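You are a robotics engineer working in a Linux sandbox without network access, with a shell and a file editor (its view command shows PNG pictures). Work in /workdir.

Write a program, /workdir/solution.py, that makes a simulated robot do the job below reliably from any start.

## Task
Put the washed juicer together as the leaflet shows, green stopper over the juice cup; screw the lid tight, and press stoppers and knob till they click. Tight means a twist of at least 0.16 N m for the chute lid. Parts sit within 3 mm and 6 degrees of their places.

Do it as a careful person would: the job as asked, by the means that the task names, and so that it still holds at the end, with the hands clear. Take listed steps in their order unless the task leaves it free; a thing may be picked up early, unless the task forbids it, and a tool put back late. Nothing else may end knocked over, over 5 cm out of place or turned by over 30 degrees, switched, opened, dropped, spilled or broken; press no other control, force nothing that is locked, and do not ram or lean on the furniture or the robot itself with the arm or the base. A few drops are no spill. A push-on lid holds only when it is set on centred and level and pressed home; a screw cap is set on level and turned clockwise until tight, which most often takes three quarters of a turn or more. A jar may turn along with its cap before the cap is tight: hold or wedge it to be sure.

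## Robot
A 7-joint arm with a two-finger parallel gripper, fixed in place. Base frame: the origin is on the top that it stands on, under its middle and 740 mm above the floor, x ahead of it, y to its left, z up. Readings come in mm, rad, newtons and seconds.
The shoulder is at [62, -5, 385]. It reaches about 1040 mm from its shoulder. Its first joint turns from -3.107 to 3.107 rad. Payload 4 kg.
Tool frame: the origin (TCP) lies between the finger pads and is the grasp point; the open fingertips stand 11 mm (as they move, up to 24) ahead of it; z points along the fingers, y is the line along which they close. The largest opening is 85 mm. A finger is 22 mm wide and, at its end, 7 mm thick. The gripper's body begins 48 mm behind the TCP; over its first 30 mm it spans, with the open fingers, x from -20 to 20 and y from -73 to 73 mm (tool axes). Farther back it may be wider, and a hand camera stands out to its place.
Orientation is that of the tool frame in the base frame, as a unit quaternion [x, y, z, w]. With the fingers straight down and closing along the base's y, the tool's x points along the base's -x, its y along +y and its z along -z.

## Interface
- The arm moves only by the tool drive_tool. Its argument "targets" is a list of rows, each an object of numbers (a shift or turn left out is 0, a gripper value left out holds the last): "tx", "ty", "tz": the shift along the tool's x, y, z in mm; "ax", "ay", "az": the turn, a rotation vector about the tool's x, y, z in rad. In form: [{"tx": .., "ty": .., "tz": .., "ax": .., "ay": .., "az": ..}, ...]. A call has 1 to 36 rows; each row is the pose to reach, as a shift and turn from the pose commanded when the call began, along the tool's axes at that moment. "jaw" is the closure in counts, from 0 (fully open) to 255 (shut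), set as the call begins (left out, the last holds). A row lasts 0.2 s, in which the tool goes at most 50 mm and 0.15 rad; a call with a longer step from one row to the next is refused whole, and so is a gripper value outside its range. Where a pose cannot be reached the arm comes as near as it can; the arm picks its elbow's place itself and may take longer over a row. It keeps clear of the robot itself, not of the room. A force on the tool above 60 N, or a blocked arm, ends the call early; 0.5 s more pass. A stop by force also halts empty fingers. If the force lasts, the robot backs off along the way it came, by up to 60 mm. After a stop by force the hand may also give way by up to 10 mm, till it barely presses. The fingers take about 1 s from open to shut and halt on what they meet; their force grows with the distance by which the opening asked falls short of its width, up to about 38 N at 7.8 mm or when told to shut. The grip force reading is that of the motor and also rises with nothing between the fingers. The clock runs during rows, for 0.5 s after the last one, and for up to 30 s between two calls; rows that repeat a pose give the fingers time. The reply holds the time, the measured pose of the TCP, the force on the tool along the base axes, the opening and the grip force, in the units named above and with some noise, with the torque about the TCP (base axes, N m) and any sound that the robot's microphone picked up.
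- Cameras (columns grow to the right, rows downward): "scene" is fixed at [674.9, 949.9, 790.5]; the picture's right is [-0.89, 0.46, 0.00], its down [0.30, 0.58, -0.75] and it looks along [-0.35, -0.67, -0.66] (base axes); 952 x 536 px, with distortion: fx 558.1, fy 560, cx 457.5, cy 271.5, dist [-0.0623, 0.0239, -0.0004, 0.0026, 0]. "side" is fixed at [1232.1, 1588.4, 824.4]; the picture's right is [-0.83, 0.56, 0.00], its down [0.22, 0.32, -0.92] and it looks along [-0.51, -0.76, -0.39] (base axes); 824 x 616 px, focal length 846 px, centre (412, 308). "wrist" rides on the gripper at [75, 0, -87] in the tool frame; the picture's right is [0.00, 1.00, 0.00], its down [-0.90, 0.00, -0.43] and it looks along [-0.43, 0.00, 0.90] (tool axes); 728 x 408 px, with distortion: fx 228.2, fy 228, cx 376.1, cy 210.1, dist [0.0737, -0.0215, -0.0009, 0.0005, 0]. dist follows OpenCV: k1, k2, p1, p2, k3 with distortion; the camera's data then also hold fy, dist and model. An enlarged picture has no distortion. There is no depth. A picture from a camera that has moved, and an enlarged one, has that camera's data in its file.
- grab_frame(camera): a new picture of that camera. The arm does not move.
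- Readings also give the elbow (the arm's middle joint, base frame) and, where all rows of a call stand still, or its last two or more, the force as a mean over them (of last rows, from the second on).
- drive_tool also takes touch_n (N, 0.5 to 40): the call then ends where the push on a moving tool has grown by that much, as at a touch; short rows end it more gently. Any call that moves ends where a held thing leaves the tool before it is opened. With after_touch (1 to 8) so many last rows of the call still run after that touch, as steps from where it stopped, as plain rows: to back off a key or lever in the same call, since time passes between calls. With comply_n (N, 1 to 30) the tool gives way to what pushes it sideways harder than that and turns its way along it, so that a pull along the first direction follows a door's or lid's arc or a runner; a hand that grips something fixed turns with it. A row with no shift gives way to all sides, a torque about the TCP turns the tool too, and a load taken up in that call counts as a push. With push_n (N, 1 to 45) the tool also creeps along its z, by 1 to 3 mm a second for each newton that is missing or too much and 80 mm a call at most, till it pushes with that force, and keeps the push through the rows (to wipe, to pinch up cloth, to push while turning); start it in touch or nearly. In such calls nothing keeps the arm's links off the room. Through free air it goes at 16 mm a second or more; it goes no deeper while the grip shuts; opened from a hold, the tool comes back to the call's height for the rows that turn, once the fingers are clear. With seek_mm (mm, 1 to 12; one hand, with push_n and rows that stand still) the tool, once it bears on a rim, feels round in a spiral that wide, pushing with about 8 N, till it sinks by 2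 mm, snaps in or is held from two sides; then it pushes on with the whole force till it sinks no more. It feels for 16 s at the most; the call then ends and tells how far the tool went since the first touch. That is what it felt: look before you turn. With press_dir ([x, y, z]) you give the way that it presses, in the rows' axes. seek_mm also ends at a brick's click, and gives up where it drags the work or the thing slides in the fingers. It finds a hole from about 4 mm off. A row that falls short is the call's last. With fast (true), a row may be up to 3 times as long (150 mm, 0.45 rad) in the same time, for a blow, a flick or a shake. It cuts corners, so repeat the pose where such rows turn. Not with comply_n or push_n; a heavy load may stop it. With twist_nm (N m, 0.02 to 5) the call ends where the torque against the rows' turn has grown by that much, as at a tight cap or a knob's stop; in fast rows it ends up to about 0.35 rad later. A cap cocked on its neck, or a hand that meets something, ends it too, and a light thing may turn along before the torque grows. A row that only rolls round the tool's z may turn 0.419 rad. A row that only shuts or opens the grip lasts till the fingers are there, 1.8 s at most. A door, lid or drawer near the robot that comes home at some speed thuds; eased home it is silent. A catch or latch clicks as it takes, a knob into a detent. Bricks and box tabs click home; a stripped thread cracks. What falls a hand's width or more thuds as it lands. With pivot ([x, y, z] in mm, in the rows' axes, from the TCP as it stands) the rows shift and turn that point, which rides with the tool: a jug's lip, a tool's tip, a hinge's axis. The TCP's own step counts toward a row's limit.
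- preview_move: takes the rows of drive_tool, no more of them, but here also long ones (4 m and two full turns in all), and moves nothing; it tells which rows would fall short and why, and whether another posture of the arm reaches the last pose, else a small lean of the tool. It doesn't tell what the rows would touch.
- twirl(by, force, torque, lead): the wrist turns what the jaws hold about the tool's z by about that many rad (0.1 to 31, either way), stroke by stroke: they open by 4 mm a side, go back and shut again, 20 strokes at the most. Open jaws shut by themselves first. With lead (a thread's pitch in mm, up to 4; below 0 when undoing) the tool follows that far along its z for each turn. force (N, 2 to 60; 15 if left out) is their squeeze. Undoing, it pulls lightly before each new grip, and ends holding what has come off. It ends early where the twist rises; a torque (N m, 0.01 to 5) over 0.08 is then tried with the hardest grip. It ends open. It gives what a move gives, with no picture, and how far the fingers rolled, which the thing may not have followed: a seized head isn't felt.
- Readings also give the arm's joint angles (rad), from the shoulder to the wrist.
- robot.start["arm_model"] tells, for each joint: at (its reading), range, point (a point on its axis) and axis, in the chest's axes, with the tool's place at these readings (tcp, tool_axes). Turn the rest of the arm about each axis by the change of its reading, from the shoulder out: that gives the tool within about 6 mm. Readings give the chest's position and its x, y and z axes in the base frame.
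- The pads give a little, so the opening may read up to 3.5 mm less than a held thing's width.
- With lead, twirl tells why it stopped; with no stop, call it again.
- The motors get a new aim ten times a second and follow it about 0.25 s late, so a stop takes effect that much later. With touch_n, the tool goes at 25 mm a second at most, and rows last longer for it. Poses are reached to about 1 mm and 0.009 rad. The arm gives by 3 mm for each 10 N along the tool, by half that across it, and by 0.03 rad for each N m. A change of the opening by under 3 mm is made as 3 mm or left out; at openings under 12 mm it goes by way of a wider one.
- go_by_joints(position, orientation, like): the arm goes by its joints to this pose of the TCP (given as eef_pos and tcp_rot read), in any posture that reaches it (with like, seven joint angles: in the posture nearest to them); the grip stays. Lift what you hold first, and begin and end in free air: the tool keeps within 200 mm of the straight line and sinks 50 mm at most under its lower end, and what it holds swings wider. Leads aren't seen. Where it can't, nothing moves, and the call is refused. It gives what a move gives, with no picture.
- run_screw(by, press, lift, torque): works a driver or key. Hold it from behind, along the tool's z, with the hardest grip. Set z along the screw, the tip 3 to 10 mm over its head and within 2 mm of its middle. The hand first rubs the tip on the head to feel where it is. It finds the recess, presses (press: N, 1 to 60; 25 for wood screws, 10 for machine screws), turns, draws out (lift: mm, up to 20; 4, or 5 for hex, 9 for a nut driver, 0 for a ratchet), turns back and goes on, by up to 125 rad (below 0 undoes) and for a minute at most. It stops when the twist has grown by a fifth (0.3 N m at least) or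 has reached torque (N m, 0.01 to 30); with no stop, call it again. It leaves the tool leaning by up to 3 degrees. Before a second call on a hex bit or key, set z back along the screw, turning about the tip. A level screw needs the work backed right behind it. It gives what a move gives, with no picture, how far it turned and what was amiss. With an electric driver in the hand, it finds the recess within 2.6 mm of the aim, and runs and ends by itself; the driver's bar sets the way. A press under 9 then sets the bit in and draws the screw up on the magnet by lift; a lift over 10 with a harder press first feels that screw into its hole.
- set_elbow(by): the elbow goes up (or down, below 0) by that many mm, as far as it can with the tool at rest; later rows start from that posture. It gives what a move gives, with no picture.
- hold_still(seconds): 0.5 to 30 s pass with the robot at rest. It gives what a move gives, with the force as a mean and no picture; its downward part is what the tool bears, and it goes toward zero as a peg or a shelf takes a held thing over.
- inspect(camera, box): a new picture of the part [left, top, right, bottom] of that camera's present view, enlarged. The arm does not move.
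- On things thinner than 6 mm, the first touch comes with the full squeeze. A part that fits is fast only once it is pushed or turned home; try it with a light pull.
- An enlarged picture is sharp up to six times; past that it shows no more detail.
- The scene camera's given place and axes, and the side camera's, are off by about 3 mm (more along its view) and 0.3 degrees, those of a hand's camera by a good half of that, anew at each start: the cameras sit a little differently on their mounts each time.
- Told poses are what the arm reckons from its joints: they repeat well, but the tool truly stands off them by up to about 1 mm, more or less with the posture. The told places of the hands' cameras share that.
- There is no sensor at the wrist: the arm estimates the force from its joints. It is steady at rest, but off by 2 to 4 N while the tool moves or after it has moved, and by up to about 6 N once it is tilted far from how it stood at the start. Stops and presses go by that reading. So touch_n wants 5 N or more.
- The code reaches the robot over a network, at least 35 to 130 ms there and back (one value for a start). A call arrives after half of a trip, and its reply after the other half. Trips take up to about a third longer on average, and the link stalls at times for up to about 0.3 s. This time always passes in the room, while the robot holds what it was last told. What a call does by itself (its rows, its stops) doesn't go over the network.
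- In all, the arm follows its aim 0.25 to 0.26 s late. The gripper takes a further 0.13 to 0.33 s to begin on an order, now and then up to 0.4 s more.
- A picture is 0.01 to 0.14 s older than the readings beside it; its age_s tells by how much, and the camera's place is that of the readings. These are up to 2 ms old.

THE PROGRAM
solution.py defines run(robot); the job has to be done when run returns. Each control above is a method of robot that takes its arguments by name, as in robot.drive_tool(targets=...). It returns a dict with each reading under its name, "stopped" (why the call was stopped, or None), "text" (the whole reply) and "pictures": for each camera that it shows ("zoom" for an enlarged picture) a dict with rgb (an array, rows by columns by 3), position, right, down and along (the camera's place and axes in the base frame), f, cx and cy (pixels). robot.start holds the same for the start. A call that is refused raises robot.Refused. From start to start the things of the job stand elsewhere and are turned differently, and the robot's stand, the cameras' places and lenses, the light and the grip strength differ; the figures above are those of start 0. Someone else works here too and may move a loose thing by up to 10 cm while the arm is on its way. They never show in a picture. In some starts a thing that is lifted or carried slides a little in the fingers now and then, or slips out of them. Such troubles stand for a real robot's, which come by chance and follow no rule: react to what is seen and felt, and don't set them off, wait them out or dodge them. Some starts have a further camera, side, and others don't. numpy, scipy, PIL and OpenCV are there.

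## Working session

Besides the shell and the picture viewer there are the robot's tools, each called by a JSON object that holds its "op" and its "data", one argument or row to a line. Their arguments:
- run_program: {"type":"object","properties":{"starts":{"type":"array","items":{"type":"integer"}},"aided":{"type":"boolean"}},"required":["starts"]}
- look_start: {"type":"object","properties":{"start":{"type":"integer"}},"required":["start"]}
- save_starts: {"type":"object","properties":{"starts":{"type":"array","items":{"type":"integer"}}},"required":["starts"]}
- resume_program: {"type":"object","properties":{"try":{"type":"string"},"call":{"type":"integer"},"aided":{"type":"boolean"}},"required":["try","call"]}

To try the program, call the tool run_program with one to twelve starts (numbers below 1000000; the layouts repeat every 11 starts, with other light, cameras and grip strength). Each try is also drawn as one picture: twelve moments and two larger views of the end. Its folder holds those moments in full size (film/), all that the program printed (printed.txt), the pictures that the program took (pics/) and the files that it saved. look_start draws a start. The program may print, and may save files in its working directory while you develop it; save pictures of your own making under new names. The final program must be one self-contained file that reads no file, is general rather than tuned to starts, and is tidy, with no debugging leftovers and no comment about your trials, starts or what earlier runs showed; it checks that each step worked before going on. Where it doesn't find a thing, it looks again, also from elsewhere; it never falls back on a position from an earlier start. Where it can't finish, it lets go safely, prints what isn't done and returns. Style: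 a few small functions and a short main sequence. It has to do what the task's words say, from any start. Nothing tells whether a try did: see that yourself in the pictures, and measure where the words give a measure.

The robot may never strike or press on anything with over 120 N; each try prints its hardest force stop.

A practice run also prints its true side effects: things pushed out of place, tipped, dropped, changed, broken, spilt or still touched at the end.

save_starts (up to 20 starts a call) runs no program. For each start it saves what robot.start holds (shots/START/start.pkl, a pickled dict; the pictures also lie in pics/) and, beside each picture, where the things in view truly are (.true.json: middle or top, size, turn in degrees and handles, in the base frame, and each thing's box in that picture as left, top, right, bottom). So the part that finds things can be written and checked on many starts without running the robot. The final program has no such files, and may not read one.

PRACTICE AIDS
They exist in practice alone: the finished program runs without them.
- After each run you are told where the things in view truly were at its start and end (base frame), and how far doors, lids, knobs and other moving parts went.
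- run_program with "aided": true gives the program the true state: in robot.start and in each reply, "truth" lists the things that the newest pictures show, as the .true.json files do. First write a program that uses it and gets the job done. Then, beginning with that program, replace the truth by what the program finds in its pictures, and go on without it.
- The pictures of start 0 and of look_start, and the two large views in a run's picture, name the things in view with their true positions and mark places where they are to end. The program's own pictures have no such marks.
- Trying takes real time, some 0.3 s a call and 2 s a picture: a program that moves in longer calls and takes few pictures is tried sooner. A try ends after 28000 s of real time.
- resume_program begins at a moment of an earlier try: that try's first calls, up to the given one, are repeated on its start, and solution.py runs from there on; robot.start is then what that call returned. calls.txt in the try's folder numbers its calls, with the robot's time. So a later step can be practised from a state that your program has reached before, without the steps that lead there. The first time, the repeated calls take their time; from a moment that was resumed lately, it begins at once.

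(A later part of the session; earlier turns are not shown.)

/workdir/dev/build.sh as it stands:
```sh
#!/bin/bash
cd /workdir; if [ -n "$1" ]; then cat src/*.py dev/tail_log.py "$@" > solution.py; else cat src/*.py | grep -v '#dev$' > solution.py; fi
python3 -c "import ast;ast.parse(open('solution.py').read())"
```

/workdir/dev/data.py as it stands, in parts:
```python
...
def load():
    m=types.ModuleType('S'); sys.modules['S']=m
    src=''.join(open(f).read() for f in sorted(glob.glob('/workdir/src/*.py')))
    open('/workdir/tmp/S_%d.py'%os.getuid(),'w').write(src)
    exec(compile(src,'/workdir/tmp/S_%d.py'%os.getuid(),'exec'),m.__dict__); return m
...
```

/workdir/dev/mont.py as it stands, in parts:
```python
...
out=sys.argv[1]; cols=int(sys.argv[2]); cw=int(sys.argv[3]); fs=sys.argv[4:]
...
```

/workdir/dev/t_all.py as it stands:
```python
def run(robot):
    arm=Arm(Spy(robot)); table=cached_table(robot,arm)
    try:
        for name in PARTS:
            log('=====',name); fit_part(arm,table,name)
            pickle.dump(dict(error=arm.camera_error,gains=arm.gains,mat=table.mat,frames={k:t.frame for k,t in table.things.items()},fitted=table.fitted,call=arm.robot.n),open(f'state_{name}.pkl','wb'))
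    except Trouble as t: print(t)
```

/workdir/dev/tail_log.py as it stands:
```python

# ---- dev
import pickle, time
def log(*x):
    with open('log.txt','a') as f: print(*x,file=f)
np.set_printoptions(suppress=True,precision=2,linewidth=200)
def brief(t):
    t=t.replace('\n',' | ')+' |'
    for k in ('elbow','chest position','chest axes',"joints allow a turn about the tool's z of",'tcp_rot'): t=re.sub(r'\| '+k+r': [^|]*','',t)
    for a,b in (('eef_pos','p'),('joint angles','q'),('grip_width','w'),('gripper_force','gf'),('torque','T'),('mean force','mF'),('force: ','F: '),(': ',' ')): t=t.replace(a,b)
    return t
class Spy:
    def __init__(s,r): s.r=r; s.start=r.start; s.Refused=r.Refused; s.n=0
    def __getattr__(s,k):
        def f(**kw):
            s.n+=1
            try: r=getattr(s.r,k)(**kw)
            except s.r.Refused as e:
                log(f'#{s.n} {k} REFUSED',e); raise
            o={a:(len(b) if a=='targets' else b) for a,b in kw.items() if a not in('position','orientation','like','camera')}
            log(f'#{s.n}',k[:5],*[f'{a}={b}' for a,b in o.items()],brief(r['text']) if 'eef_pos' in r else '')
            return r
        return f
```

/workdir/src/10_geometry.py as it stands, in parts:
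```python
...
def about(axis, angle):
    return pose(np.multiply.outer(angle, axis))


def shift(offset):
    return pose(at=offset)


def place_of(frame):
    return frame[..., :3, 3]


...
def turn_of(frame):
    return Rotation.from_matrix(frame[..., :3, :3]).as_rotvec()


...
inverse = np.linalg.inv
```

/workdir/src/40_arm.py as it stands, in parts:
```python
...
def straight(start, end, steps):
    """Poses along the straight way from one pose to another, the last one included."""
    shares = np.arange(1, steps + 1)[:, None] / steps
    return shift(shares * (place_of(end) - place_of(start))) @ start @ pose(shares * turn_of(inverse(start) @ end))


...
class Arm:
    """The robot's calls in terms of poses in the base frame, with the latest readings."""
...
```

```bash
cd /workdir; for s in 13 11 15; do echo "## $s"; grep -v '^#' runs/009_start$s/log.txt | sed 's/False/F/g;s/True/T/g' | cut -c1-150; done
```

```text
## 13
layout 2 cam [-1.23  0.04 -3.56] [-0.24 -1.27  3.3 ] [0.93 0.95 0.98]
===== knob
study knob [0.67] [513.13  42.47  21.55] [0. 0. 1.]
plan knob [(5.7, T)]
doubtful []
before knob [0.61] [513.15  42.59  21.55] [0. 0. 1.]
load knob 0.51 moved [-0.95 -0.12  0.81] [ 0.01 -0.34  0.01]
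down knob entry 16.0 off [ 0.41 -0.35  3.49]
pressed knob [ 0.11  0.17 -2.73]
measured knob [0.55] [121.94  54.88  10.26] [  0.03   0.09 -74.58] tilt 0.09100300511385354
===== brush
study brush [0.5] [442.23 541.82  60.  ] [0. 0. 1.]
plan brush [(5.5, T)]
doubtful []
before brush [0.41] [442.2  541.84  60.  ] [0. 0. 1.]
load brush 0.31 moved [-0.83  0.25  3.41] [ 0.    1.06 -0.07]
down brush entry 28.0 off [-1.33  0.61 -2.78]
measured brush [0.56] [-121.7    55.43    7.77] [ 0.22 -0.19 30.18] tilt 0.28445616834055426
===== juice cup
study juice cup [0.73] [517.89 506.62  54.5 ] [0. 0. 1.]
plan juice cup [(1.8, T)]
doubtful []
before juice cup [0.6] [518.09 506.39  54.5 ] [0. 0. 1.]
load juice cup 0.39 moved [-0.68  0.12  0.1 ] [-0.07 -0.01 -0.01]
down juice cup entry 6.0 off [ 0.49 -0.21 -0.  ]
measured juice cup [0.53] [100.39  -0.59   8.25] [ -0.13   0.15 149.88] tilt 0.14867046525019792
===== pulp cup
study pulp cup [0.79] [ 430.32 -280.58   54.5 ] [0. 0. 1.]
plan pulp cup [(2.7, T)]
doubtful []
before pulp cup [0.76] [ 430.33 -280.57   54.5 ] [0. 0. 1.]
load pulp cup 0.69 moved [-0.38  0.1   0.5 ] [-0.05  0.6  -0.01]
down pulp cup entry 6.0 off [-0.2   0.05 -0.38]
measured pulp cup [0.67] [-100.52   -0.07    7.99] [  -0.24   -0.57 -105.38] tilt 0.5359226195280522
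===== sieve
study sieve [0.71] [365.95 616.33  21.21] [0.01 0.34 0.94]
plan sieve [(7.7, T)]
doubtful []
before sieve [0.71] [365.99 616.16  21.04] [0.   0.35 0.94]
sieve: it slipped out of the fingers
study sieve [0.73] [363.97 608.17  22.74] [0.   0.49 0.87]
plan sieve [(8.1, T)]
doubtful []
before sieve [0.68] [363.86 608.05  22.9 ] [0.   0.49 0.87]
load sieve 0.71 moved [1.15 0.04 1.48] [-0.04 -0.98 -0.  ]
down sieve entry 2.0 off [-0.15 -0.15 -0.94]
measured sieve [0.74] [99.93  0.73 72.37] [  -0.25    0.15 -120.15] tilt 0.23932897420109175
===== drum
study drum [0.71] [ 198.24 -188.53   39.5 ] [0. 0. 1.]
plan drum [(2.7, T)]
doubtful []
before drum [0.72] [ 198.24 -188.74   39.5 ] [0. 0. 1.]
load drum 0.58 moved [-0.35  0.07  1.54] [0.09 0.04 0.19]
down drum entry 14.0 off [-0.05  0.43 -2.14]
measured drum [0.67] [ -0.23  -0.31 114.1 ] [0.16 0.08 0.03] tilt 0.17936752357319743
===== yellow stopper
study yellow stopper [0.68] [451.87 184.47  21.11] [ 1.    0.07 -0.  ]
plan yellow stopper [(10.1, T)]
doubtful []
before yellow stopper [0.58] [451.87 184.5   21.11] [1.   0.07 0.  ]
## 11
layout 0 cam [ 0.67 -0.48  1.06] [-2.02 -1.73  0.18] [0.92 0.96 0.95]
===== knob
study knob [0.54] [551.13 -44.3   12.76] [-0.97  0.   -0.24]
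plan knob [(inf, T), (37.3, F), (19.7, F)]
doubtful []
before knob [0.49] [551.36 -43.96  12.24] [-0.98  0.   -0.22]
load knob 0.33 moved [ 1.14 -0.01 -4.57] [-0.    5.2  -0.01]
down knob entry 2.0 off [-0.53  0.52  4.2 ]
study knob [0.52] [415.32 340.99  29.41] [-0.75 -0.66  0.02]
plan knob [(12.3, T)]
doubtful ['knob']
knob: things near it have moved
study knob [0.66] [416.71 338.42  24.64] [ 0.71  0.7  -0.01]
plan knob [(12.1, T)]
doubtful []
before knob [0.52] [416.75 338.49  24.57] [0.72 0.7  0.  ]
load knob 0.53 moved [-0.25 -0.18 -0.6 ] [ 0.04  0.55 -0.02]
down knob entry 16.0 off [0.09 0.2  2.6 ]
pressed knob [ 0.13 -0.11 -1.96]
measured knob [0.61] [122.04  55.08   9.16] [ -0.88   0.11 105.24] tilt 0.7642755360574013
===== brush
study brush [0.63] [441.29 492.63  60.  ] [0. 0. 1.]
plan brush [(4.7, T)]
doubtful []
before brush [0.44] [441.26 492.68  60.  ] [0. 0. 1.]
load brush 0.29 moved [-2.71 -0.23  4.26] [-0.17  4.63  0.19]
down brush entry 28.0 off [-1.71  0.34  3.99]
measured brush [0.56] [-121.8    55.16    8.55] [  0.04   0.14 -90.19] tilt 0.13195315780983236
===== juice cup
study juice cup [0.82] [421.55  73.04  54.5 ] [0. 0. 1.]
plan juice cup [(1.8, T)]
doubtful []
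before juice cup [0.66] [421.82  72.9   54.5 ] [0. 0. 1.]
load juice cup 0.44 moved [0.14 0.05 0.72] [-0.08  0.16  0.  ]
down juice cup entry 6.0 off [-0.32 -0.04 -0.52]
measured juice cup [0.62] [100.29   0.39   7.78] [ 0.13 -0.26 30.16] tilt 0.28266490289513857
===== pulp cup
study pulp cup [0.74] [ 521.17 -213.61   54.5 ] [0. 0. 1.]
plan pulp cup [(2.5, T)]
doubtful []
before pulp cup [0.7] [ 520.99 -213.84   54.5 ] [0. 0. 1.]
load pulp cup 0.65 moved [-0.66 -0.53  0.75] [0.24 0.25 0.05]
down pulp cup entry 6.0 off [ 0.57  0.14 -0.59]
measured pulp cup [0.72] [-99.87  -0.81   7.75] [   0.12   -0.75 -105.1 ] tilt 0.655015780691272
===== sieve
study sieve [0.73] [524.57 507.19  27.  ] [0. 0. 1.]
plan sieve [(6.8, T)]
doubtful []
before sieve [0.7] [524.59 506.88  27.  ] [0. 0. 1.]
load sieve 0.61 moved [ 0.75 -0.58  1.19] [ 0.21  0.21 -0.05]
down sieve entry 2.0 off [ 0.41 -0.34 -0.9 ]
measured sieve [0.75] [99.57 -0.74 72.33] [-0.35  0.69 30.15] tilt 0.7656697225724262
===== drum
study drum [0.71] [ 199.34 -203.6    39.5 ] [0. 0. 1.]
plan drum [(2.5, T)]
doubtful []
before drum [0.67] [ 199.13 -203.82   39.5 ] [0. 0. 1.]
load drum 0.61 moved [ 0.81 -0.01  0.96] [ 0.14 -0.3   0.31]
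down drum entry 14.0 off [-0.65  0.1  -1.56]
measured drum [0.69] [  0.02   0.33 114.52] [ 0.    0.11 -0.02] tilt 0.10856379982780151
===== yellow stopper
study yellow stopper [0.69] [425.6  137.    20.92] [-0.31  0.95 -0.01]
plan yellow stopper [(10.2, T)]
doubtful []
before yellow stopper [0.55] [425.68 137.05  20.97] [-0.31  0.95 -0.  ]
## 15
layout 4 cam [ 1.3   0.53 -0.92] [-0.75  0.33 -0.01] [1.04 1.1  1.15]
===== knob
study knob [0.65] [ 502.47 -225.73   21.55] [0. 0. 1.]
plan knob [(5.7, T)]
doubtful []
before knob [0.63] [ 502.71 -225.53   21.55] [0. 0. 1.]
load knob 0.52 moved [-0.12 -0.04  0.48] [ 0.   -0.46 -0.  ]
down knob entry 16.0 off [0.29 0.21 1.82]
pressed knob [ 0.29  0.28 -1.06]
measured knob [0.59] [121.95  55.46   8.96] [-0.48  0.57  0.01] tilt 0.7431855560663615
===== brush
study brush [0.52] [730.94 106.82  60.  ] [0. 0. 1.]
plan brush [(4.7, T)]
doubtful []
before brush [0.34] [730.85 105.87  60.  ] [0. 0. 1.]
load brush 0.29 moved [-1.96  0.24  5.96] [ 0.03  0.11 -0.16]
down brush entry 28.0 off [ 0.41 -0.69 23.16]
measured brush [0.14] [-121.77   55.52   30.6 ] [  1.17   0.24 -30.02] tilt 1.1850799100659686
===== juice cup
study juice cup [0.8] [574.8   72.69  54.5 ] [0. 0. 1.]
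plan juice cup [(1.8, T)]
doubtful []
before juice cup [0.69] [574.79  72.59  54.5 ] [0. 0. 1.]
load juice cup 0.36 moved [-0.98 -0.01  0.13] [0.06 0.26 0.  ]
down juice cup entry 6.0 off [-0.46  0.27 -0.03]
measured juice cup [0.52] [99.72 -0.2   7.81] [-0.3   0.09  0.12] tilt 0.31776830942597334
===== pulp cup
study pulp cup [0.75] [ 218.33 -510.24   54.5 ] [0. 0. 1.]
plan pulp cup [(2.3, T)]
doubtful []
before pulp cup [0.7] [ 218.4  -510.24   54.5 ] [0. 0. 1.]
load pulp cup 0.64 moved [ 0.51  0.29 -1.14] [-0.02  0.18 -0.05]
down pulp cup entry 6.0 off [ 0.31 -0.11 -0.27]
measured pulp cup [0.71] [-100.48   -0.66    7.25] [ -0.51  -0.15 -60.06] tilt 0.5088280836134637
===== sieve
study sieve [0.74] [727.   223.44  24.73] [0.58 0.71 0.4 ]
plan sieve [(11.9, T)]
doubtful []
before sieve [0.7] [726.89 223.53  24.35] [0.57 0.71 0.4 ]
load sieve 0.48 moved [-1.26 -0.26  1.56] [ 0.07  0.4  -0.3 ]
down sieve entry 2.0 off [ 0.44 -0.65  5.98]
measured sieve [0.74] [99.61  0.52 72.8 ] [   0.08   -1.37 -179.96] tilt 0.8771140456461793
===== drum
study drum [0.68] [  57.05 -272.6    39.5 ] [0. 0. 1.]
plan drum [(2.0, T)]
doubtful []
before drum [0.69] [  56.86 -272.46   39.5 ] [0. 0. 1.]
load drum 0.54 moved [-1.06  0.18  4.32] [ 0.07 -0.62 -0.01]
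down drum entry 14.0 off [ 0.34  0.   -1.02]
measured drum [0.61] [  0.44  -1.16 114.18] [ 0.02  0.06 -0.05] tilt 0.06321225999163238
===== yellow stopper
study yellow stopper [0.64] [ 351.75 -253.09   20.53] [-0.13  0.99 -0.01]
plan yellow stopper [(inf, T), (20.2, F), (19.1, F)]
doubtful []
before yellow stopper [0.54] [ 351.69 -253.15   20.49] [-0.13  0.99 -0.01]
load yellow stopper 0.32 moved [-1.71  0.13  0.89] [-0.06 -0.61  0.05]
down yellow stopper entry 2.0 off [-0.11  0.27 -2.09]
study yellow stopper [0.62] [590.06  57.35  20.27] [-0.99 -0.11 -0.  ]
plan yellow stopper [(10.0, T)]
doubtful []
before yellow stopper [0.55] [590.09  57.5   20.36] [-0.99 -0.11  0.  ]
load yellow stopper 0.39 moved [-0.68  0.2   1.7 ] [-0.22  0.32  0.07]
down yellow stopper entry 14.0 off [-0.38 -0.71 -0.03]
pressed yellow stopper [ -1.85  -6.79 -16.22]
measured yellow stopper [0.61] [-81.25  -0.62 138.19] [-0.16 -0.11 75.2 ] tilt 0.18077794502240155
===== green stopper
study green stopper [0.7] [ 310.25 -375.7    20.26] [ 0.82  0.57 -0.  ]
plan green stopper [(10.4, T)]
doubtful ['other stand']
green stopper: things near it have moved
study green stopper [0.71] [ 310.1  -375.63   20.12] [ 0.82  0.57 -0.  ]
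plan green stopper [(10.5, T)]
doubtful ['other stand']
green stopper: things near it have moved
study green stopper [0.71] [ 310.29 -375.79   20.48] [ 0.83  0.56 -0.  ]
plan green stopper [(10.3, T)]
doubtful ['other stand']
green stopper: things near it have moved
study green stopper [0.69] [ 310.33 -375.98   20.43] [ 0.82  0.57 -0.  ]
plan green stopper [(10.3, T)]
doubtful ['other stand']
green stopper: things near it have moved
study green stopper [0.71] [ 310.31 -375.63   20.51] [ 0.82  0.57 -0.  ]
plan green stopper [(10.3, T)]
doubtful ['other stand']
green stopper: things near it have moved
study green stopper [0.68] [ 310.17 -375.73   20.39] [ 0.83  0.56 -0.  ]
plan green stopper [(10.4, T)]
doubtful ['other stand']
green stopper: things near it have moved
```

View /workdir/runs/009_start15/film.png

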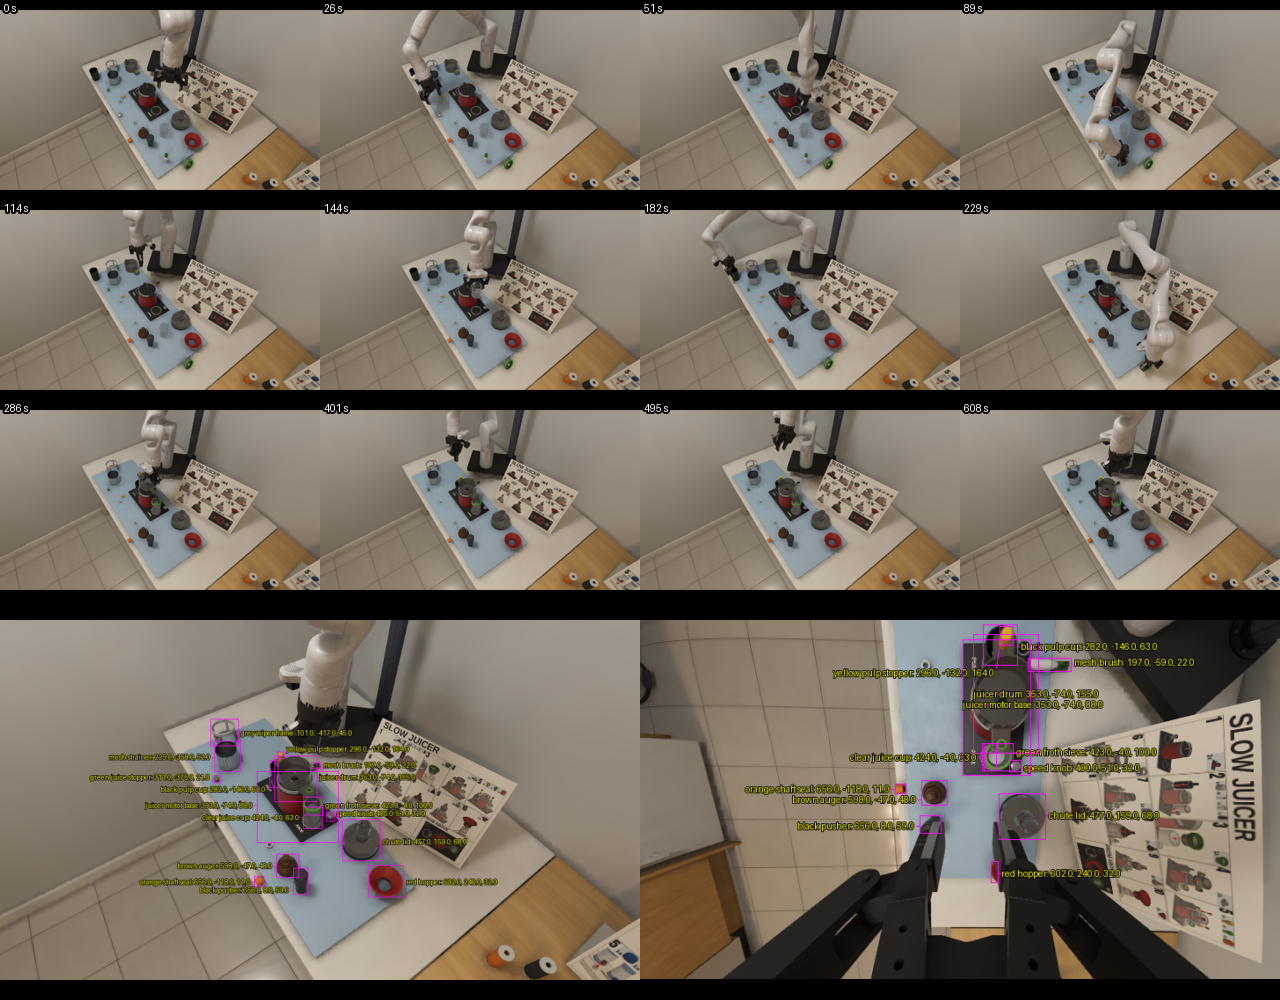

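```bash
cd /workdir; echo; tail -7 runs/009_start13/log.txt | cut -c1-330; echo; tail -4 runs/009_start11/log.txt | cut -c1-330; echo; grep -B12 -A3 'pressed yellow' runs/009_start15/log.txt | cut -c1-330; echo; grep -B8 -A1 'pressed knob' runs/009_start13/log.txt | cut -c1-330
```

```text
#260 drive targets=1 t 380.7 | p [466.9, 185.7, 41.4] | F [0.6, -0.9, 0.6] | T [0.07, 0.1, -0.13] | w 32.0 | gf 0.1 | q [0.407, 1.225, 0.173, 1.169, -0.3, 1.351, -0.077] |
#261 drive targets=1 t 381.4 | p [465.8, 184.8, 41.9] | F [0.8, -0.5, -0.3] | T [0.07, 0.16, -0.11] | w 32.0 | gf 0.1 | q [0.412, 1.22, 0.176, 1.18, -0.297, 1.344, -0.08] |
#262 drive targets=1 t 382.2 | p [466.6, 185.4, 41.0] | F [0.2, -0.8, -1.1] | T [0.06, 0.16, -0.14] | w 32.0 | gf 0.1 | q [0.408, 1.227, 0.171, 1.168, -0.295, 1.353, -0.073] |
#263 drive targets=1 jaw=224 t 384.0 | p [466.5, 185.4, 40.8] | F [0.6, -0.6, -1.3] | mF [0.36, -0.7, -1.22] | T [0.04, 0.22, -0.13] | w 17.3 | gf 25.3 | q [0.408, 1.227, 0.173, 1.168, -0.297, 1.353, -0.072] |
#264 drive targets=2 fast=False t 385.1 | p [465.7, 185.9, 91.2] | F [-0.3, -1.1, -1.5] | T [0.12, 0.13, -0.24] | w 17.3 | gf 25.3 | q [0.412, 1.134, 0.173, 1.196, -0.281, 1.415, -0.086] |
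#265 drive targets=29 fast=False t 391.5 | p [302.1, 46.4, 211.2] | F [2.0, 0.6, -0.8] | T [0.0, 0.41, 0.47] | w 17.3 | gf 25.8 | q [-1.45, 1.189, -1.138, 2.262, 0.227, 0.705, 1.798] |
#266 go_by_joints REFUSED it found no way there; nothing moved

#271 drive targets=1 jaw=224 t 428.2 | p [420.9, 150.6, 40.8] | F [1.4, 2.5, -3.2] | mF [1.28, 2.5, -3.26] | T [-0.48, 0.27, -0.18] | w 17.2 | gf 18.9 | q [0.827, 1.03, 0.042, 1.861, -2.354, -0.717, 0.361] |
#272 drive targets=2 fast=False t 429.3 | p [421.2, 150.9, 91.0] | F [0.5, 3.3, -3.2] | T [-0.55, 0.15, -0.22] | w 17.2 | gf 18.6 | q [0.813, 0.911, 0.023, 1.883, -2.402, -0.798, 0.44] |
#273 drive targets=31 fast=False t 436.5 | p [323.2, 17.1, 261.4] | F [-0.4, 2.0, -4.0] | T [0.03, 0.75, -0.15] | w 17.2 | gf 19.2 | q [-0.557, 1.237, -1.225, 1.557, -2.674, -1.897, 2.253] |
#274 go_by_joints REFUSED it found no way there; nothing moved

#251 inspe box=[293, 199, 457, 291] 
load yellow stopper 0.39 moved [-0.68  0.2   1.7 ] [-0.22  0.32  0.07]
#252 drive targets=1 t 380.9 | p [306.8, -151.1, 194.5] | F [1.1, 2.3, -0.3] | T [-0.19, 0.03, 0.34] | w 17.6 | gf 17.8 | q [-0.766, 0.972, 0.035, 1.55, -0.234, 1.593, -0.127] |
#253 drive targets=1 t 381.8 | p [306.6, -150.9, 194.7] | F [1.6, 2.4, 0.3] | T [-0.24, 0.06, 0.38] | w 17.6 | gf 17.8 | q [-0.773, 0.969, 0.033, 1.557, -0.239, 1.587, -0.122] |
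#254 drive targets=1 t 382.6 | p [306.9, -151.0, 193.0] | F [2.2, 2.3, 1.5] | T [-0.32, 0.03, 0.46] | w 17.6 | gf 18.6 | q [-0.771, 0.981, 0.035, 1.546, -0.239, 1.597, -0.126] |
#255 drive targets=6 touch_n=7 t 384.6 | p [306.2, -151.8, 177.0] | F [0.7, 2.3, 4.4] | T [-0.24, -0.21, 0.2] | w 17.6 | gf 18.1 | q [-0.77, 1.012, 0.035, 1.541, -0.236, 1.571, -0.115] | stopped in row 6 the force on the tool changed by as much as was asked; the commanded pose now lies on the row's line, as far along as the tool
down yellow stopper entry 14.0 off [-0.38 -0.71 -0.03]
#256 drive targets=1 jaw=171 t 385.8 | p [306.2, -152.0, 175.6] | F [0.4, 1.9, 2.1] | mF [0.43, 2.06, 3.03] | T [-0.3, -0.17, 0.22] | w 28.0 | gf 0.0 | q [-0.77, 1.016, 0.035, 1.539, -0.236, 1.569, -0.115] |
#257 drive targets=4 t 387.3 | p [331.4, -195.2, 209.5] | F [0.3, 3.4, 0.0] | T [-0.25, -0.02, 0.34] | w 28.0 | gf 0.0 | q [-0.787, 1.025, 0.047, 1.34, -0.225, 1.758, -0.138] |
#258 drive targets=6 fast=True jaw=255 t 389.8 | p [295.1, -132.3, 225.2] | F [0.5, -2.3, -1.0] | T [0.22, -0.03, 0.04] | w 0.0 | gf 23.1 | q [-0.499, 0.225, 0.016, 2.321, 0.002, 0.599, -0.012] |
#259 drive targets=1 jaw=255 t 390.6 | p [295.2, -132.3, 225.1] | F [0.2, -2.1, -1.0] | mF [0.18, -2.11, -1.03] | T [0.21, -0.05, 0.06] | w 0.0 | gf 22.7 | q [-0.499, 0.225, 0.014, 2.321, 0.002, 0.597, -0.012] |
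#260 drive targets=18 touch_n=35 t 394.9 | p [293.1, -139.5, 184.1] | F [-11.4, -13.1, 26.2] | T [-0.19, 0.09, 0.18] | w 0.0 | gf 22.2 | q [-0.522, 0.342, 0.017, 2.384, 0.0, 0.405, 0.014] |
pressed yellow stopper [ -1.85  -6.79 -16.22]
#261 drive targets=4 t 396.3 | p [296.8, -126.2, 231.5] | F [-0.2, 1.0, -0.4] | T [-0.2, -0.05, 0.16] | w 0.0 | gf 22.6 | q [-0.496, 0.209, 0.005, 2.309, -0.009, 0.632, -0.012] |
#262 drive targets=2 fast=True t 397.7 | p [316.9, -153.5, 297.3] | F [0.0, 2.1, 0.4] | T [-0.32, -0.07, 0.22] | w 0.0 | gf 22.8 | q [-0.56, 0.384, 0.005, 1.829, -0.021, 1.292, 0.175] |
#263 inspe box=[315, 130, 436, 198] 

#35 drive targets=7 touch_n=7 t 51.4 | p [247.2, 268.9, 52.7] | F [1.2, -0.4, -0.7] | T [0.01, 0.01, -0.03] | w 25.9 | gf 32.8 | q [0.894, 0.812, -0.077, 2.258, 0.55, 0.086, 0.607] | stopped in row 7 the force on the tool changed by as much as was asked; the commanded pose now lies on the row's line, as far along as the tool got
down knob entry 16.0 off [ 0.41 -0.35  3.49]
#36 drive targets=1 jaw=148 t 52.6 | p [247.0, 269.2, 52.6] | F [0.5, -0.1, -0.9] | mF [0.76, 0.02, -0.83] | T [0.07, 0.0, -0.02] | w 35.6 | gf 0.1 | q [0.894, 0.812, -0.077, 2.257, 0.55, 0.086, 0.607] |
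#37 drive targets=4 t 53.9 | p [246.6, 268.5, 113.4] | F [2.1, 0.2, -1.3] | T [0.06, 0.14, 0.09] | w 35.6 | gf 0.1 | q [0.77, 0.642, -0.244, 2.255, 0.503, 0.286, 0.648] |
#38 drive targets=4 fast=True jaw=255 t 55.7 | p [248.0, 268.4, 162.2] | F [0.7, 1.1, -1.8] | T [-0.13, 0.05, -0.02] | w 0.0 | gf 34.0 | q [0.775, 0.501, -0.237, 2.22, 0.26, 0.445, 0.347] |
#39 drive targets=1 fast=True t 56.5 | p [246.9, 268.1, 93.0] | F [1.3, -1.5, 1.0] | T [0.29, 0.08, -0.01] | w 0.0 | gf 34.3 | q [0.885, 0.691, -0.105, 2.257, 0.347, 0.213, 0.271] |
#40 drive targets=1 jaw=255 t 57.2 | p [246.7, 267.8, 92.4] | F [1.1, -0.3, 0.7] | mF [1.09, -0.27, 0.79] | T [0.11, 0.05, -0.01] | w 0.0 | gf 34.3 | q [0.883, 0.693, -0.105, 2.257, 0.347, 0.209, 0.271] |
#41 drive targets=18 touch_n=35 t 61.0 | p [247.6, 268.3, 64.9] | F [1.5, 0.0, 3.3] | T [0.03, 0.19, 0.03] | w 0.0 | gf 33.2 | q [0.918, 0.773, -0.058, 2.257, 0.36, 0.124, 0.258] | heard snap | stopped in row 16 the force on the tool changed by as much as was asked; the commanded pose now lies on the row's line, as far along as 
pressed knob [ 0.11  0.17 -2.73]
#42 drive targets=2 t 62.0 | p [247.8, 268.1, 107.7] | F [0.4, -0.7, -1.5] | T [0.11, -0.01, 0.01] | w 0.0 | gf 34.7 | q [0.852, 0.648, -0.138, 2.258, 0.339, 0.25, 0.274] |
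```

```bash
cd /workdir; ls runs/009_start15/pics | head -30 | tr '\n' ' '; grep -A12 'before sieve' runs/009_start13/log.txt | head -14| cut -c1-300;  grep -n -B1 'load ' runs/009_start15/log.txt | grep inspe;  head -20 runs/009_start15/calls.txt
```

```text
000_scene.json 000_scene.png 000_side.json 000_side.png 000_wrist.json 000_wrist.png 002_zoom.json 002_zoom.png 005_zoom.json 005_zoom.png 007_zoom.json 007_zoom.png 010_zoom.json 010_zoom.png 012_zoom.json 012_zoom.png 015_zoom.json 015_zoom.png 017_zoom.json 017_zoom.png 020_zoom.json 020_zoom.png 024_zoom.json 024_zoom.png 025_zoom.json 025_zoom.png 039_zoom.json 039_zoom.png 053_zoom.json 053_zoom.png before sieve [0.71] [365.99 616.16  21.04] [0.   0.35 0.94]
#148 drive targets=1 t 221.0 | p [372.3, 613.8, 100.8] | F [2.4, 0.5, 1.7] | T [-0.1, 0.3, -0.02] | w 74.3 | gf 0.0 | q [1.283, 1.342, 0.902, 0.668, -0.981, 1.433, -2.093] |
#149 drive targets=1 t 221.7 | p [373.5, 616.6, 107.1] | F [0.8, 0.3, -0.3] | T [0.01, 0.06, 0.01] | w 74.3 | gf 0.1 | q [1.272, 1.337, 0.899, 0.653, -0.981, 1.442, -2.096] |
#150 drive targets=1 t 222.6 | p [374.0, 616.6, 106.0] | F [0.2, -0.9, -0.6] | T [0.15, 0.03, -0.04] | w 74.3 | gf 0.0 | q [1.279, 1.337, 0.902, 0.658, -0.976, 1.435, -2.089] |
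#151 drive targets=4 touch_n=9 t 225.9 | p [368.1, 617.5, 46.6] | F [-0.5, 0.0, 0.4] | T [0.06, -0.09, 0.07] | w 74.3 | gf 0.0 | q [1.285, 1.41, 0.864, 0.681, -0.993, 1.339, -2.08] |
#152 drive targets=1 t 226.7 | p [367.6, 618.7, 46.9] | F [0.8, -1.1, 0.4] | T [0.17, 0.03, 0.0] | w 74.3 | gf 0.1 | q [1.285, 1.412, 0.864, 0.677, -0.993, 1.339, -2.084] |
#153 drive targets=1 t 227.4 | p [368.0, 617.9, 46.7] | F [0.5, -1.0, 0.1] | T [0.14, -0.03, 0.02] | w 74.3 | gf 0.1 | q [1.286, 1.414, 0.867, 0.67, -0.988, 1.344, -2.091] |
#154 drive targets=1 t 228.2 | p [368.1, 617.6, 46.4] | F [0.1, 0.5, 0.3] | T [-0.1, 0.01, 0.0] | w 74.3 | gf 0.1 | q [1.285, 1.41, 0.862, 0.682, -0.991, 1.337, -2.08] |
#155 drive targets=1 jaw=99 t 230.2 | p [368.0, 617.7, 46.7] | F [0.7, 0.0, 0.7] | mF [0.59, 0.21, 0.62] | T [0.01, 0.15, -0.01] | w 59.9 | gf 33.4 | q [1.283, 1.41, 0.862, 0.679, -0.99, 1.34, -2.075] |
#156 drive targets=2 fast=False t 231.5 | p [368.4, 618.0, 96.4] | F [1.0, 0.3, -0.5] | T [-0.05, 0.08, -0.06] | w 50.8 | gf 0.1 | q [1.293, 1.346, 0.902, 0.682, -0.99, 1.414, -2.08] | stopped in row 2 the held thing left the tool; the commanded pose is now the measured one |
sieve: it slipped out of the fingers
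#157 drive targets=1 jaw=34 t 232.6 | p [368.4, 618.0, 96.2] | F [1.1, 0.2, -0.4] | mF [1.06, 0.14, -0.52] | T [-0.03, 0.09, -0.06] | w 74.0 | gf 0.1 | q [1.293, 1.346, 0.902, 0.682, -0.99, 1.412, -2.08] |
#158 drive targets=2 t 233.6 | p [373.0, 616.0, 135.6] | F [0.3, 0.8, -0.8] | T [-0.14, 0.11, -0.04] | w 74.0 | gf 0.1 | q [1.279, 1.295, 0.904, 0.658, -0.962, 1.471, -2.096] |
--
38-#32 inspe box=[300, 206, 454, 293] 
80-#65 inspe box=[168, 180, 575, 408] 
119-#96 inspe box=[189, 160, 556, 365] 
158-#127 inspe box=[189, 154, 564, 364] 
196-#157 inspe box=[258, 182, 495, 315] 
236-#189 inspe box=[242, 132, 675, 374] 
277-#222 inspe box=[300, 202, 454, 288] 
312-#251 inspe box=[293, 199, 457, 291] 
1 3.1 s drive_tool
2 3.2 s inspect
3 6.2 s drive_tool
4 6.3 s inspect
5 9.1 s drive_tool
6 9.3 s inspect
7 12.2 s drive_tool
8 12.3 s inspect
9 15.5 s drive_tool
10 15.6 s inspect
11 18.0 s drive_tool
12 18.2 s inspect
13 22.5 s drive_tool
14 22.6 s inspect
15 26.0 s drive_tool
16 26.1 s inspect
17 31.3 s drive_tool
18 32.3 s drive_tool
19 32.4 s inspect
20 32.9 s inspect
```

```bash
cd /workdir; cat dev/mont.py | head -20; ls runs/009_start15/pics/*zoom.png | sed 's/.*\///;s/_zoom.png//' | tr '\n' ' '; grep inspe runs/009_start15/log.txt | cut -d' ' -f1 | tr '\n' ' '
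```

```text
import sys,glob
from PIL import Image, ImageDraw
# usage: mont.py out cols cellw files...   (crop:c = centre square)
out=sys.argv[1]; cols=int(sys.argv[2]); cw=int(sys.argv[3]); fs=sys.argv[4:]
sq='-s' in fs; fs=[f for f in fs if f!='-s']
ims=[]
for f in fs:
    m=Image.open(f).convert('RGB')
    if sq:
        w,h=m.size; m=m.crop(((w-h)//2,0,(w+h)//2,h))
    m=m.resize((cw,int(m.size[1]*cw/m.size[0])),Image.LANCZOS)
    ImageDraw.Draw(m).text((3,3),f.split('/')[-1][:-4],fill=(255,255,0)); ims.append(m)
ch=max(m.size[1] for m in ims); rows=(len(ims)+cols-1)//cols
o=Image.new('RGB',(cols*cw,rows*ch))
for i,m in enumerate(ims): o.paste(m,((i%cols)*cw,(i//cols)*ch))
o.save(out)
002 005 007 010 012 015 017 020 024 025 039 053 056 058 061 065 066 081 090 093 096 099 102 104 118 127 129 132 135 139 140 153 161 164 167 169 173 174 187 196 198 200 204 209 210 223 231 233 238 241 245 246 259 268 273 276 277 290 302 306 309 312 316 319 321 323 325 327 333 337 341 343 345 347 349 351 358 361 365 367 369 372 374 376 382 385 390 392 394 396 398 400 406 410 414 416 418 420 422 424 431 434 438 440 442 444 446 448 #2 #4 #6 #8 #10 #12 #14 #16 #19 #20 #32 #43 #45 #47 #49 #52 #53 #65 #73 #75 #78 #80 #83 #84 #96 #104 #106 #108 #111 #114 #115 #127 #134 #136 #139 #141 #144 #145 #157 #165 #167 #169 #172 #176 #177 #189 #197 #199 #203 #206 #209 #210 #222 #231 #235 #238 #239 #251 #263 #266 #269 #272 #276 #278 #280 #282 #284 #286 #292 #295 #299 #301 #303 #305 #307 #309 #315 #318 #322 #324 #326 #328 #330 #332 #338 #341 #345 #347 #349 #351 #353 #355 #361 #364 #368 #370 #372 #374 #376 #378 #384 #387 #391 #393 #395 #397 #399 #401 
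```

```bash
cd /workdir; cat > dev/pick.py <<'EOF'
"""pick.py run... -k key : files of the last inspect before each log line starting with key"""
import sys,glob
def files(run,key):
    fs=sorted(glob.glob(run+'/pics/*_zoom.png'),key=lambda f:int(f.split('/')[-1].split('_')[0])); i=-1; out=[]
    for l in open(run+'/log.txt'):
        if l.startswith('#') and ' inspe' in l: i+=1
        elif l.startswith(key): out.append(fs[i])
    return out
if __name__=='__main__':
    print(' '.join(f for r in sys.argv[2:] for f in files(r,sys.argv[1])))
EOF
python3 dev/mont.py pics/a.png 4 400 $(python3 dev/pick.py load runs/009_start15 runs/009_start11)
```

```text
(no output)
```

View /workdir/pics/a.png

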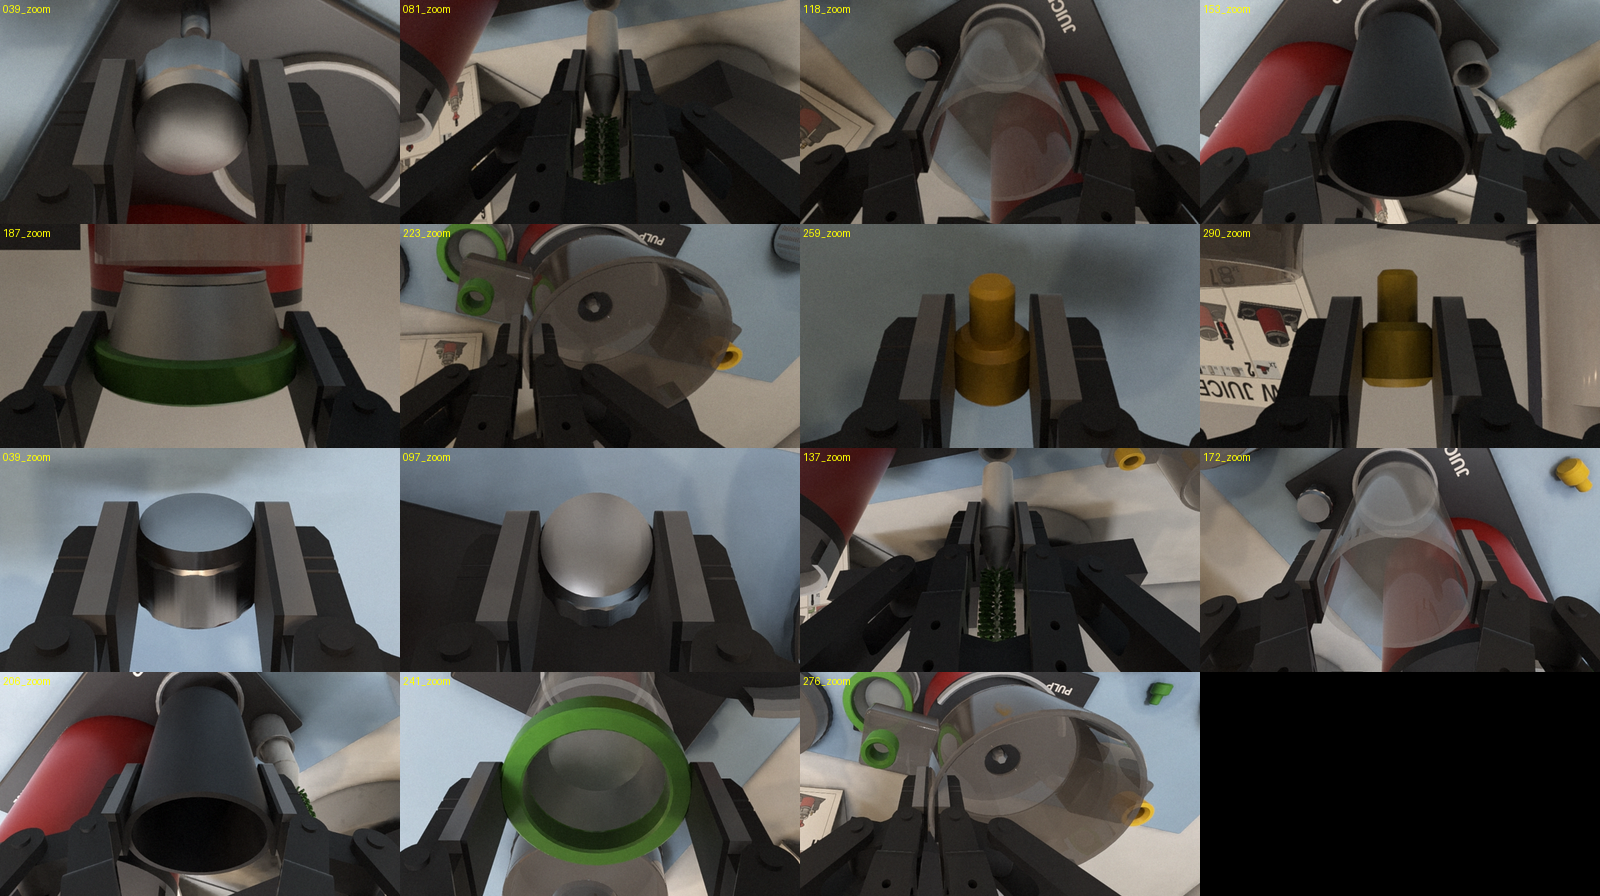

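```bash
cd /workdir; grep -h -B1 'go_by' runs/00[2-9]*/log.txt | cut -c1-260 | sed 's/| F .*| q/q/' | head -40; grep -h -i -A3 'preview' runs/00[2-7]*/log.txt runs/00[2-7]*/printed.txt | cut -c1-400 | head -20
```

```text
#259 drive targets=9 fast=True jaw=159 t 408.5 | p [409.8, 182.6, 165.8] q [1.58, 1.164, 1.269, 1.861, -0.602, 0.983, -1.412] |
#260 go_by t 416.5 | p [410.7, 182.8, 165.3] q [0.841, 0.763, -0.03, 1.824, -2.513, -0.995, 0.548] |
--
#273 drive targets=31 fast=False t 436.5 | p [323.2, 17.1, 261.4] q [-0.557, 1.237, -1.225, 1.557, -2.674, -1.897, 2.253] |
#274 go_by_joints REFUSED it found no way there; nothing moved
--
#265 drive targets=29 fast=False t 391.5 | p [302.1, 46.4, 211.2] q [-1.45, 1.189, -1.138, 2.262, 0.227, 0.705, 1.798] |
#266 go_by_joints REFUSED it found no way there; nothing moved
```

```bash
cd /workdir; cat > dev/t_prev.py <<'EOF'
def run(robot):
    arm=Arm(robot)
    def pv(poses):
        steps = inverse(arm.tool) @ poses
        rows = [dict(zip(("tx", "ty", "tz", "ax", "ay", "az"), row.tolist())) for row in np.c_[place_of(steps), turn_of(steps)]]
        t=time.time(); r=robot.preview_move(targets=rows); print(round(time.time()-t,2),{k:v for k,v in r.items() if k!='pictures'})
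    pv(straight(arm.tool,shift((0,100,50))@arm.tool,3))
    pv(arm.tool@about(Z,np.linspace(0,-3,7)[1:]))
    pv(arm.tool@about(Z,np.linspace(0,3,7)[1:]))
    pv(straight(arm.tool,shift((500,100,50))@arm.tool,4))
    pv(straight(arm.tool,shift((-500,0,-100))@arm.tool,4))
EOF
dev/build.sh dev/t_prev.py
```

```text
(no output)
```

{"op": "run_program", "data": {
  "starts": [0],
  "aided": true
}}

```text
start 0: the program ran to its end; ended at 1 s after 5 calls; force stops 0; side effects: none; picture: runs/010_start0/film.png
truly, at the start (base frame, mm): clear juice cup middle [421.0, 72.0, 55.0], turned -2.0 degrees; black pulp cup middle [520.0, -215.0, 55.0], turned 103.0 degrees; green froth sieve middle [525.0, 506.0, 27.0], turned 40.0 degrees; juicer drum middle [198.0, -204.0, 40.0], turned -97.0 degrees; orange shaft seal middle [491.0, 4.0, 22.0], turned -166.0 degrees; grey wiper frame middle [412.0, -236.0, 45.0], turned 8.0 degrees; mesh strainer middle [452.0, -70.0, 52.0], turned 101.0 degrees; brown auger middle [523.0, 290.0, 48.0], turned -133.0 degrees; red hopper middle [218.0, 476.0, 32.0], turned -143.0 degrees; black pusher middle [391.0, 594.0, 19.0], turned -161.0 degrees; mesh brush middle [442.0, 492.0, 61.0], turned 90.0 degrees; green juice stopper middle [378.0, -128.0, 21.0], turned 99.0 degrees; yellow pulp stopper middle [425.0, 136.0, 21.0], turned -162.0 degrees; chute lid middle [237.0, 327.0, 68.0], turned 90.0 degrees; speed knob middle [552.0, -45.0, 13.0], turned 96.0 degrees; juicer motor base middle [302.0, 97.0, 88.0], turned 90.0 degrees
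truly, at the end (base frame, mm): clear juice cup middle [421.0, 72.0, 55.0], turned -2.0 degrees; black pulp cup middle [520.0, -215.0, 55.0], turned 103.0 degrees; green froth sieve middle [525.0, 506.0, 27.0], turned 40.0 degrees; juicer drum middle [198.0, -204.0, 40.0], turned -97.0 degrees; orange shaft seal middle [491.0, 4.0, 22.0], turned -166.0 degrees; grey wiper frame middle [412.0, -236.0, 45.0], turned 8.0 degrees; mesh strainer middle [452.0, -70.0, 52.0], turned 101.0 degrees; brown auger middle [523.0, 290.0, 48.0], turned -133.0 degrees; red hopper middle [218.0, 476.0, 32.0], turned -143.0 degrees; black pusher middle [391.0, 594.0, 19.0], turned -161.0 degrees; mesh brush middle [442.0, 492.0, 61.0], turned 90.0 degrees; green juice stopper middle [378.0, -128.0, 21.0], turned 99.0 degrees; yellow pulp stopper middle [425.0, 136.0, 21.0], turned -162.0 degrees; chute lid middle [237.0, 327.0, 68.0], turned 90.0 degrees; speed knob middle [552.0, -45.0, 13.0], turned 96.0 degrees; juicer motor base middle [302.0, 97.0, 88.0], turned 90.0 degrees
d 0.0 rad; no clear posture reaches the last pose from here)', 'would fall short': 'row 3, 4 (row 3: joint 4 at its end (1 is at the shoulder); short by 47.0 mm and 0.0 rad; no clear posture reaches the last pose from here)', 'truth': [{'name': 'clear juice cup', 'centre': [421.0, 72.0, 55.0], 'size': [59.0, 59.0, 85.0], 'yaw': -2.0, 'tilt': 0, 'foot_top_z': [12.0, 97.0]}, {'name': 'black pulp cup', 'centre': [520.0, -215.0, 55.0], 'size': [59.0, 59.0, 85.0], 'yaw': 103.0, 'tilt': 0, 'foot_top_z': [12.0, 97.0]}, {'name': 'green froth sieve', 'centre': [525.0, 506.0, 27.0], 'size': [59.0, 59.0, 30.0], 'yaw': 40.0, 'tilt': 0, 'foot_top_z': [12.0, 42.0]}, {'name': 'juicer drum', 'centre': [198.0, -204.0, 40.0],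 'size': [188.0, 103.0, 55.0], 'yaw': -97.0, 'tilt': 0, 'foot_top_z': [12.0, 67.0]}, {'name': 'orange shaft seal', 'centre': [491.0, 4.0, 22.0], 'size': [23.0, 23.0, 20.0], 'yaw': -166.0, 'tilt': 0, 'foot_top_z': [12.0, 32.0]}, {'name': 'grey wiper frame', 'centre': [412.0, -236.0, 45.0], 'size': [95.0, 95.0, 66.0], 'yaw': 8.0, 'tilt': 0, 'foot_top_z': [12.0, 78.0]}, {'name': 'mesh strainer', 'centre': [452.0, -70.0, 52.0], 'size': [77.0, 77.0, 79.0], 'yaw': 101.0, 'tilt': 0, 'foot_top_z': [12.0, 91.0]}, {'name': 'brown auger', 'centre': [523.0, 290.0, 48.0], 'size': [65.0, 65.0, 72.0], 'yaw': -133.0, 'tilt': 0, 'foot_top_z': [12.0, 84.0]}, {'name': 'red hopper', 'centre': [218.0, 476.0, 32.0], 'size': [95.0, 95.0, 40.0], 'yaw': -143.0, 'tilt': 0, 'foot_top_z': [12.0, 52.0]}, {'name': 'black pusher', 'centre': [391.0, 594.0, 19.0], 'size': [40.0, 40.0, 94.0], 'yaw': -161.0, 'tilt': 86, 'foot_top_z': [-8.0, 46.0]}, {'name': 'mesh brush', 'centre': [442.0, 492.0, 61.0], 'size': [20.0, 20.0, 98.0], 'yaw': 90.0, 'tilt': 0, 'foot_top_z': [12.0, 110.0]}, {'name': 'green juice stopper', 'centre': [378.0, -128.0, 21.0], 'size': [18.0, 18.0, 27.0], 'yaw': 99.0, 'tilt': 90, 'foot_top_z': [10.0, 31.0]}, {'name': 'yellow pulp stopper', 'centre': [425.0, 136.0, 21.0], 'size': [18.0, 18.0, 27.0], 'yaw': -162.0, 'tilt': 90, 'foot_top_z': [10.0, 31.0]}, {'name': 'chute lid', 'centre': [237.0, 327.0, 68.0], 'size': [111.0, 111.0, 112.0], 'yaw': 90.0, 'tilt': 0, 'foot_top_z': [12.0, 124.0]}, {'name': 'speed knob', 'centre': [552.0, -45.0, 13.0], 'size': [25.0, 25.0, 19.0], 'yaw': 96.0, 'tilt': 90, 'foot_top_z': [-5.0, 30.0]}, {'name': 'juicer motor base', 'centre': [302.0, 97.0, 88.0], 'size': [290.0, 150.0, 152.0], 'yaw': 90.0, 'tilt': 0, 'foot_top_z': [12.0, 164.0]}]}
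```

```bash
cd /workdir; sed "s/, 'truth'.*//" runs/010_start0/printed.txt | cut -c1-700; python3 -c "
import pickle;s=pickle.load(open('shots/0/start.pkl','rb'));print(s['text'][-500:]);print([ (j['range']) for j in s['arm_model']['joints']] if 'joints' in s['arm_model'] else s['arm_model'].keys())"
```

```text
0.38 {'stopped': None, 'text': 'every row is in reach', 'every row is in reach': ''
0.34 {'stopped': None, 'text': 'every row is in reach', 'every row is in reach': ''
0.67 {'stopped': None, 'text': 'would fall short: row 3, 4, 5, 6 (row 3: joint 6, 7 at its end (1 is at the shoulder); short by 1.0 mm and 0.489 rad; another posture of the arm reaches the last pose)', 'would fall short': 'row 3, 4, 5, 6 (row 3: joint 6, 7 at its end (1 is at the shoulder); short by 1.0 mm and 0.489 rad; another posture of the arm reaches the last pose)'
0.71 {'stopped': None, 'text': 'would fall short: row 2, 3, 4 (row 2: joint 7 at its end (1 is at the shoulder); short by 54.0 mm and 0.0 rad; no clear posture reaches the last pose from here)', 'would fall short': 'row 2, 3, 4 (row 2: joint 7 at its end (1 is at the shoulder); short by 54.0 mm and 0.0 rad; no clear posture reaches the last pose from here)'
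0.7 {'stopped': None, 'text': 'would fall short: row 3, 4 (row 3: joint 4 at its end (1 is at the shoulder); short by 47.0 mm and 0.0 rad; no clear posture reaches the last pose from here)', 'would fall short': 'row 3, 4 (row 3: joint 4 at its end (1 is at the shoulder); short by 47.0 mm and 0.0 rad; no clear posture reaches the last pose from here)'
t: 0.0
eef_pos: [542.2, -36.5, 329.8]
tcp_rot: [0.0, 1.0, 0.0, 0.0]
force: [0.0, 0.0, 0.0]
torque: [0.0, 0.0, 0.0]
grip_width: 85.1
gripper_force: 0.1
joint angles: [0.414, 0.555, 0.798, 1.506, -0.408, 1.253, -2.705]
elbow: [269.9, 83.8, 740.1]
chest position: [-0.0, -0.1, 384.8]
chest axes: [[1.0, -0.0002, 0.0], [0.0002, 1.0, 0.0], [0.0, 0.0, 1.0]]
dict_keys(['at', 'range', 'point', 'axis', 'slides', 'tcp', 'tool_axes'])
```

```bash
cd /workdir; ls pics | head -80 | tr '\n' ' '; ls runs/002_start0/pics | tr '\n' ' ' | head -c 1500
```

```text
a.png leaf.png m.png m2.png m3.png sc0.png sc1.png sc2.png st22.png st24.png st25.png st26.png st29.png st30.png 000_scene.json 000_scene.png 000_side.json 000_side.png 000_wrist.json 000_wrist.png 001_zoom.json 001_zoom.png 002_zoom.json 002_zoom.png 003_zoom.json 003_zoom.png 004_zoom.json 004_zoom.png 005_zoom.json 005_zoom.png 006_zoom.json 006_zoom.png 007_zoom.json 007_zoom.png 008_zoom.json 008_zoom.png 009_zoom.json 009_zoom.png 010_zoom.json 010_zoom.png 011_zoom.json 011_zoom.png 
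```

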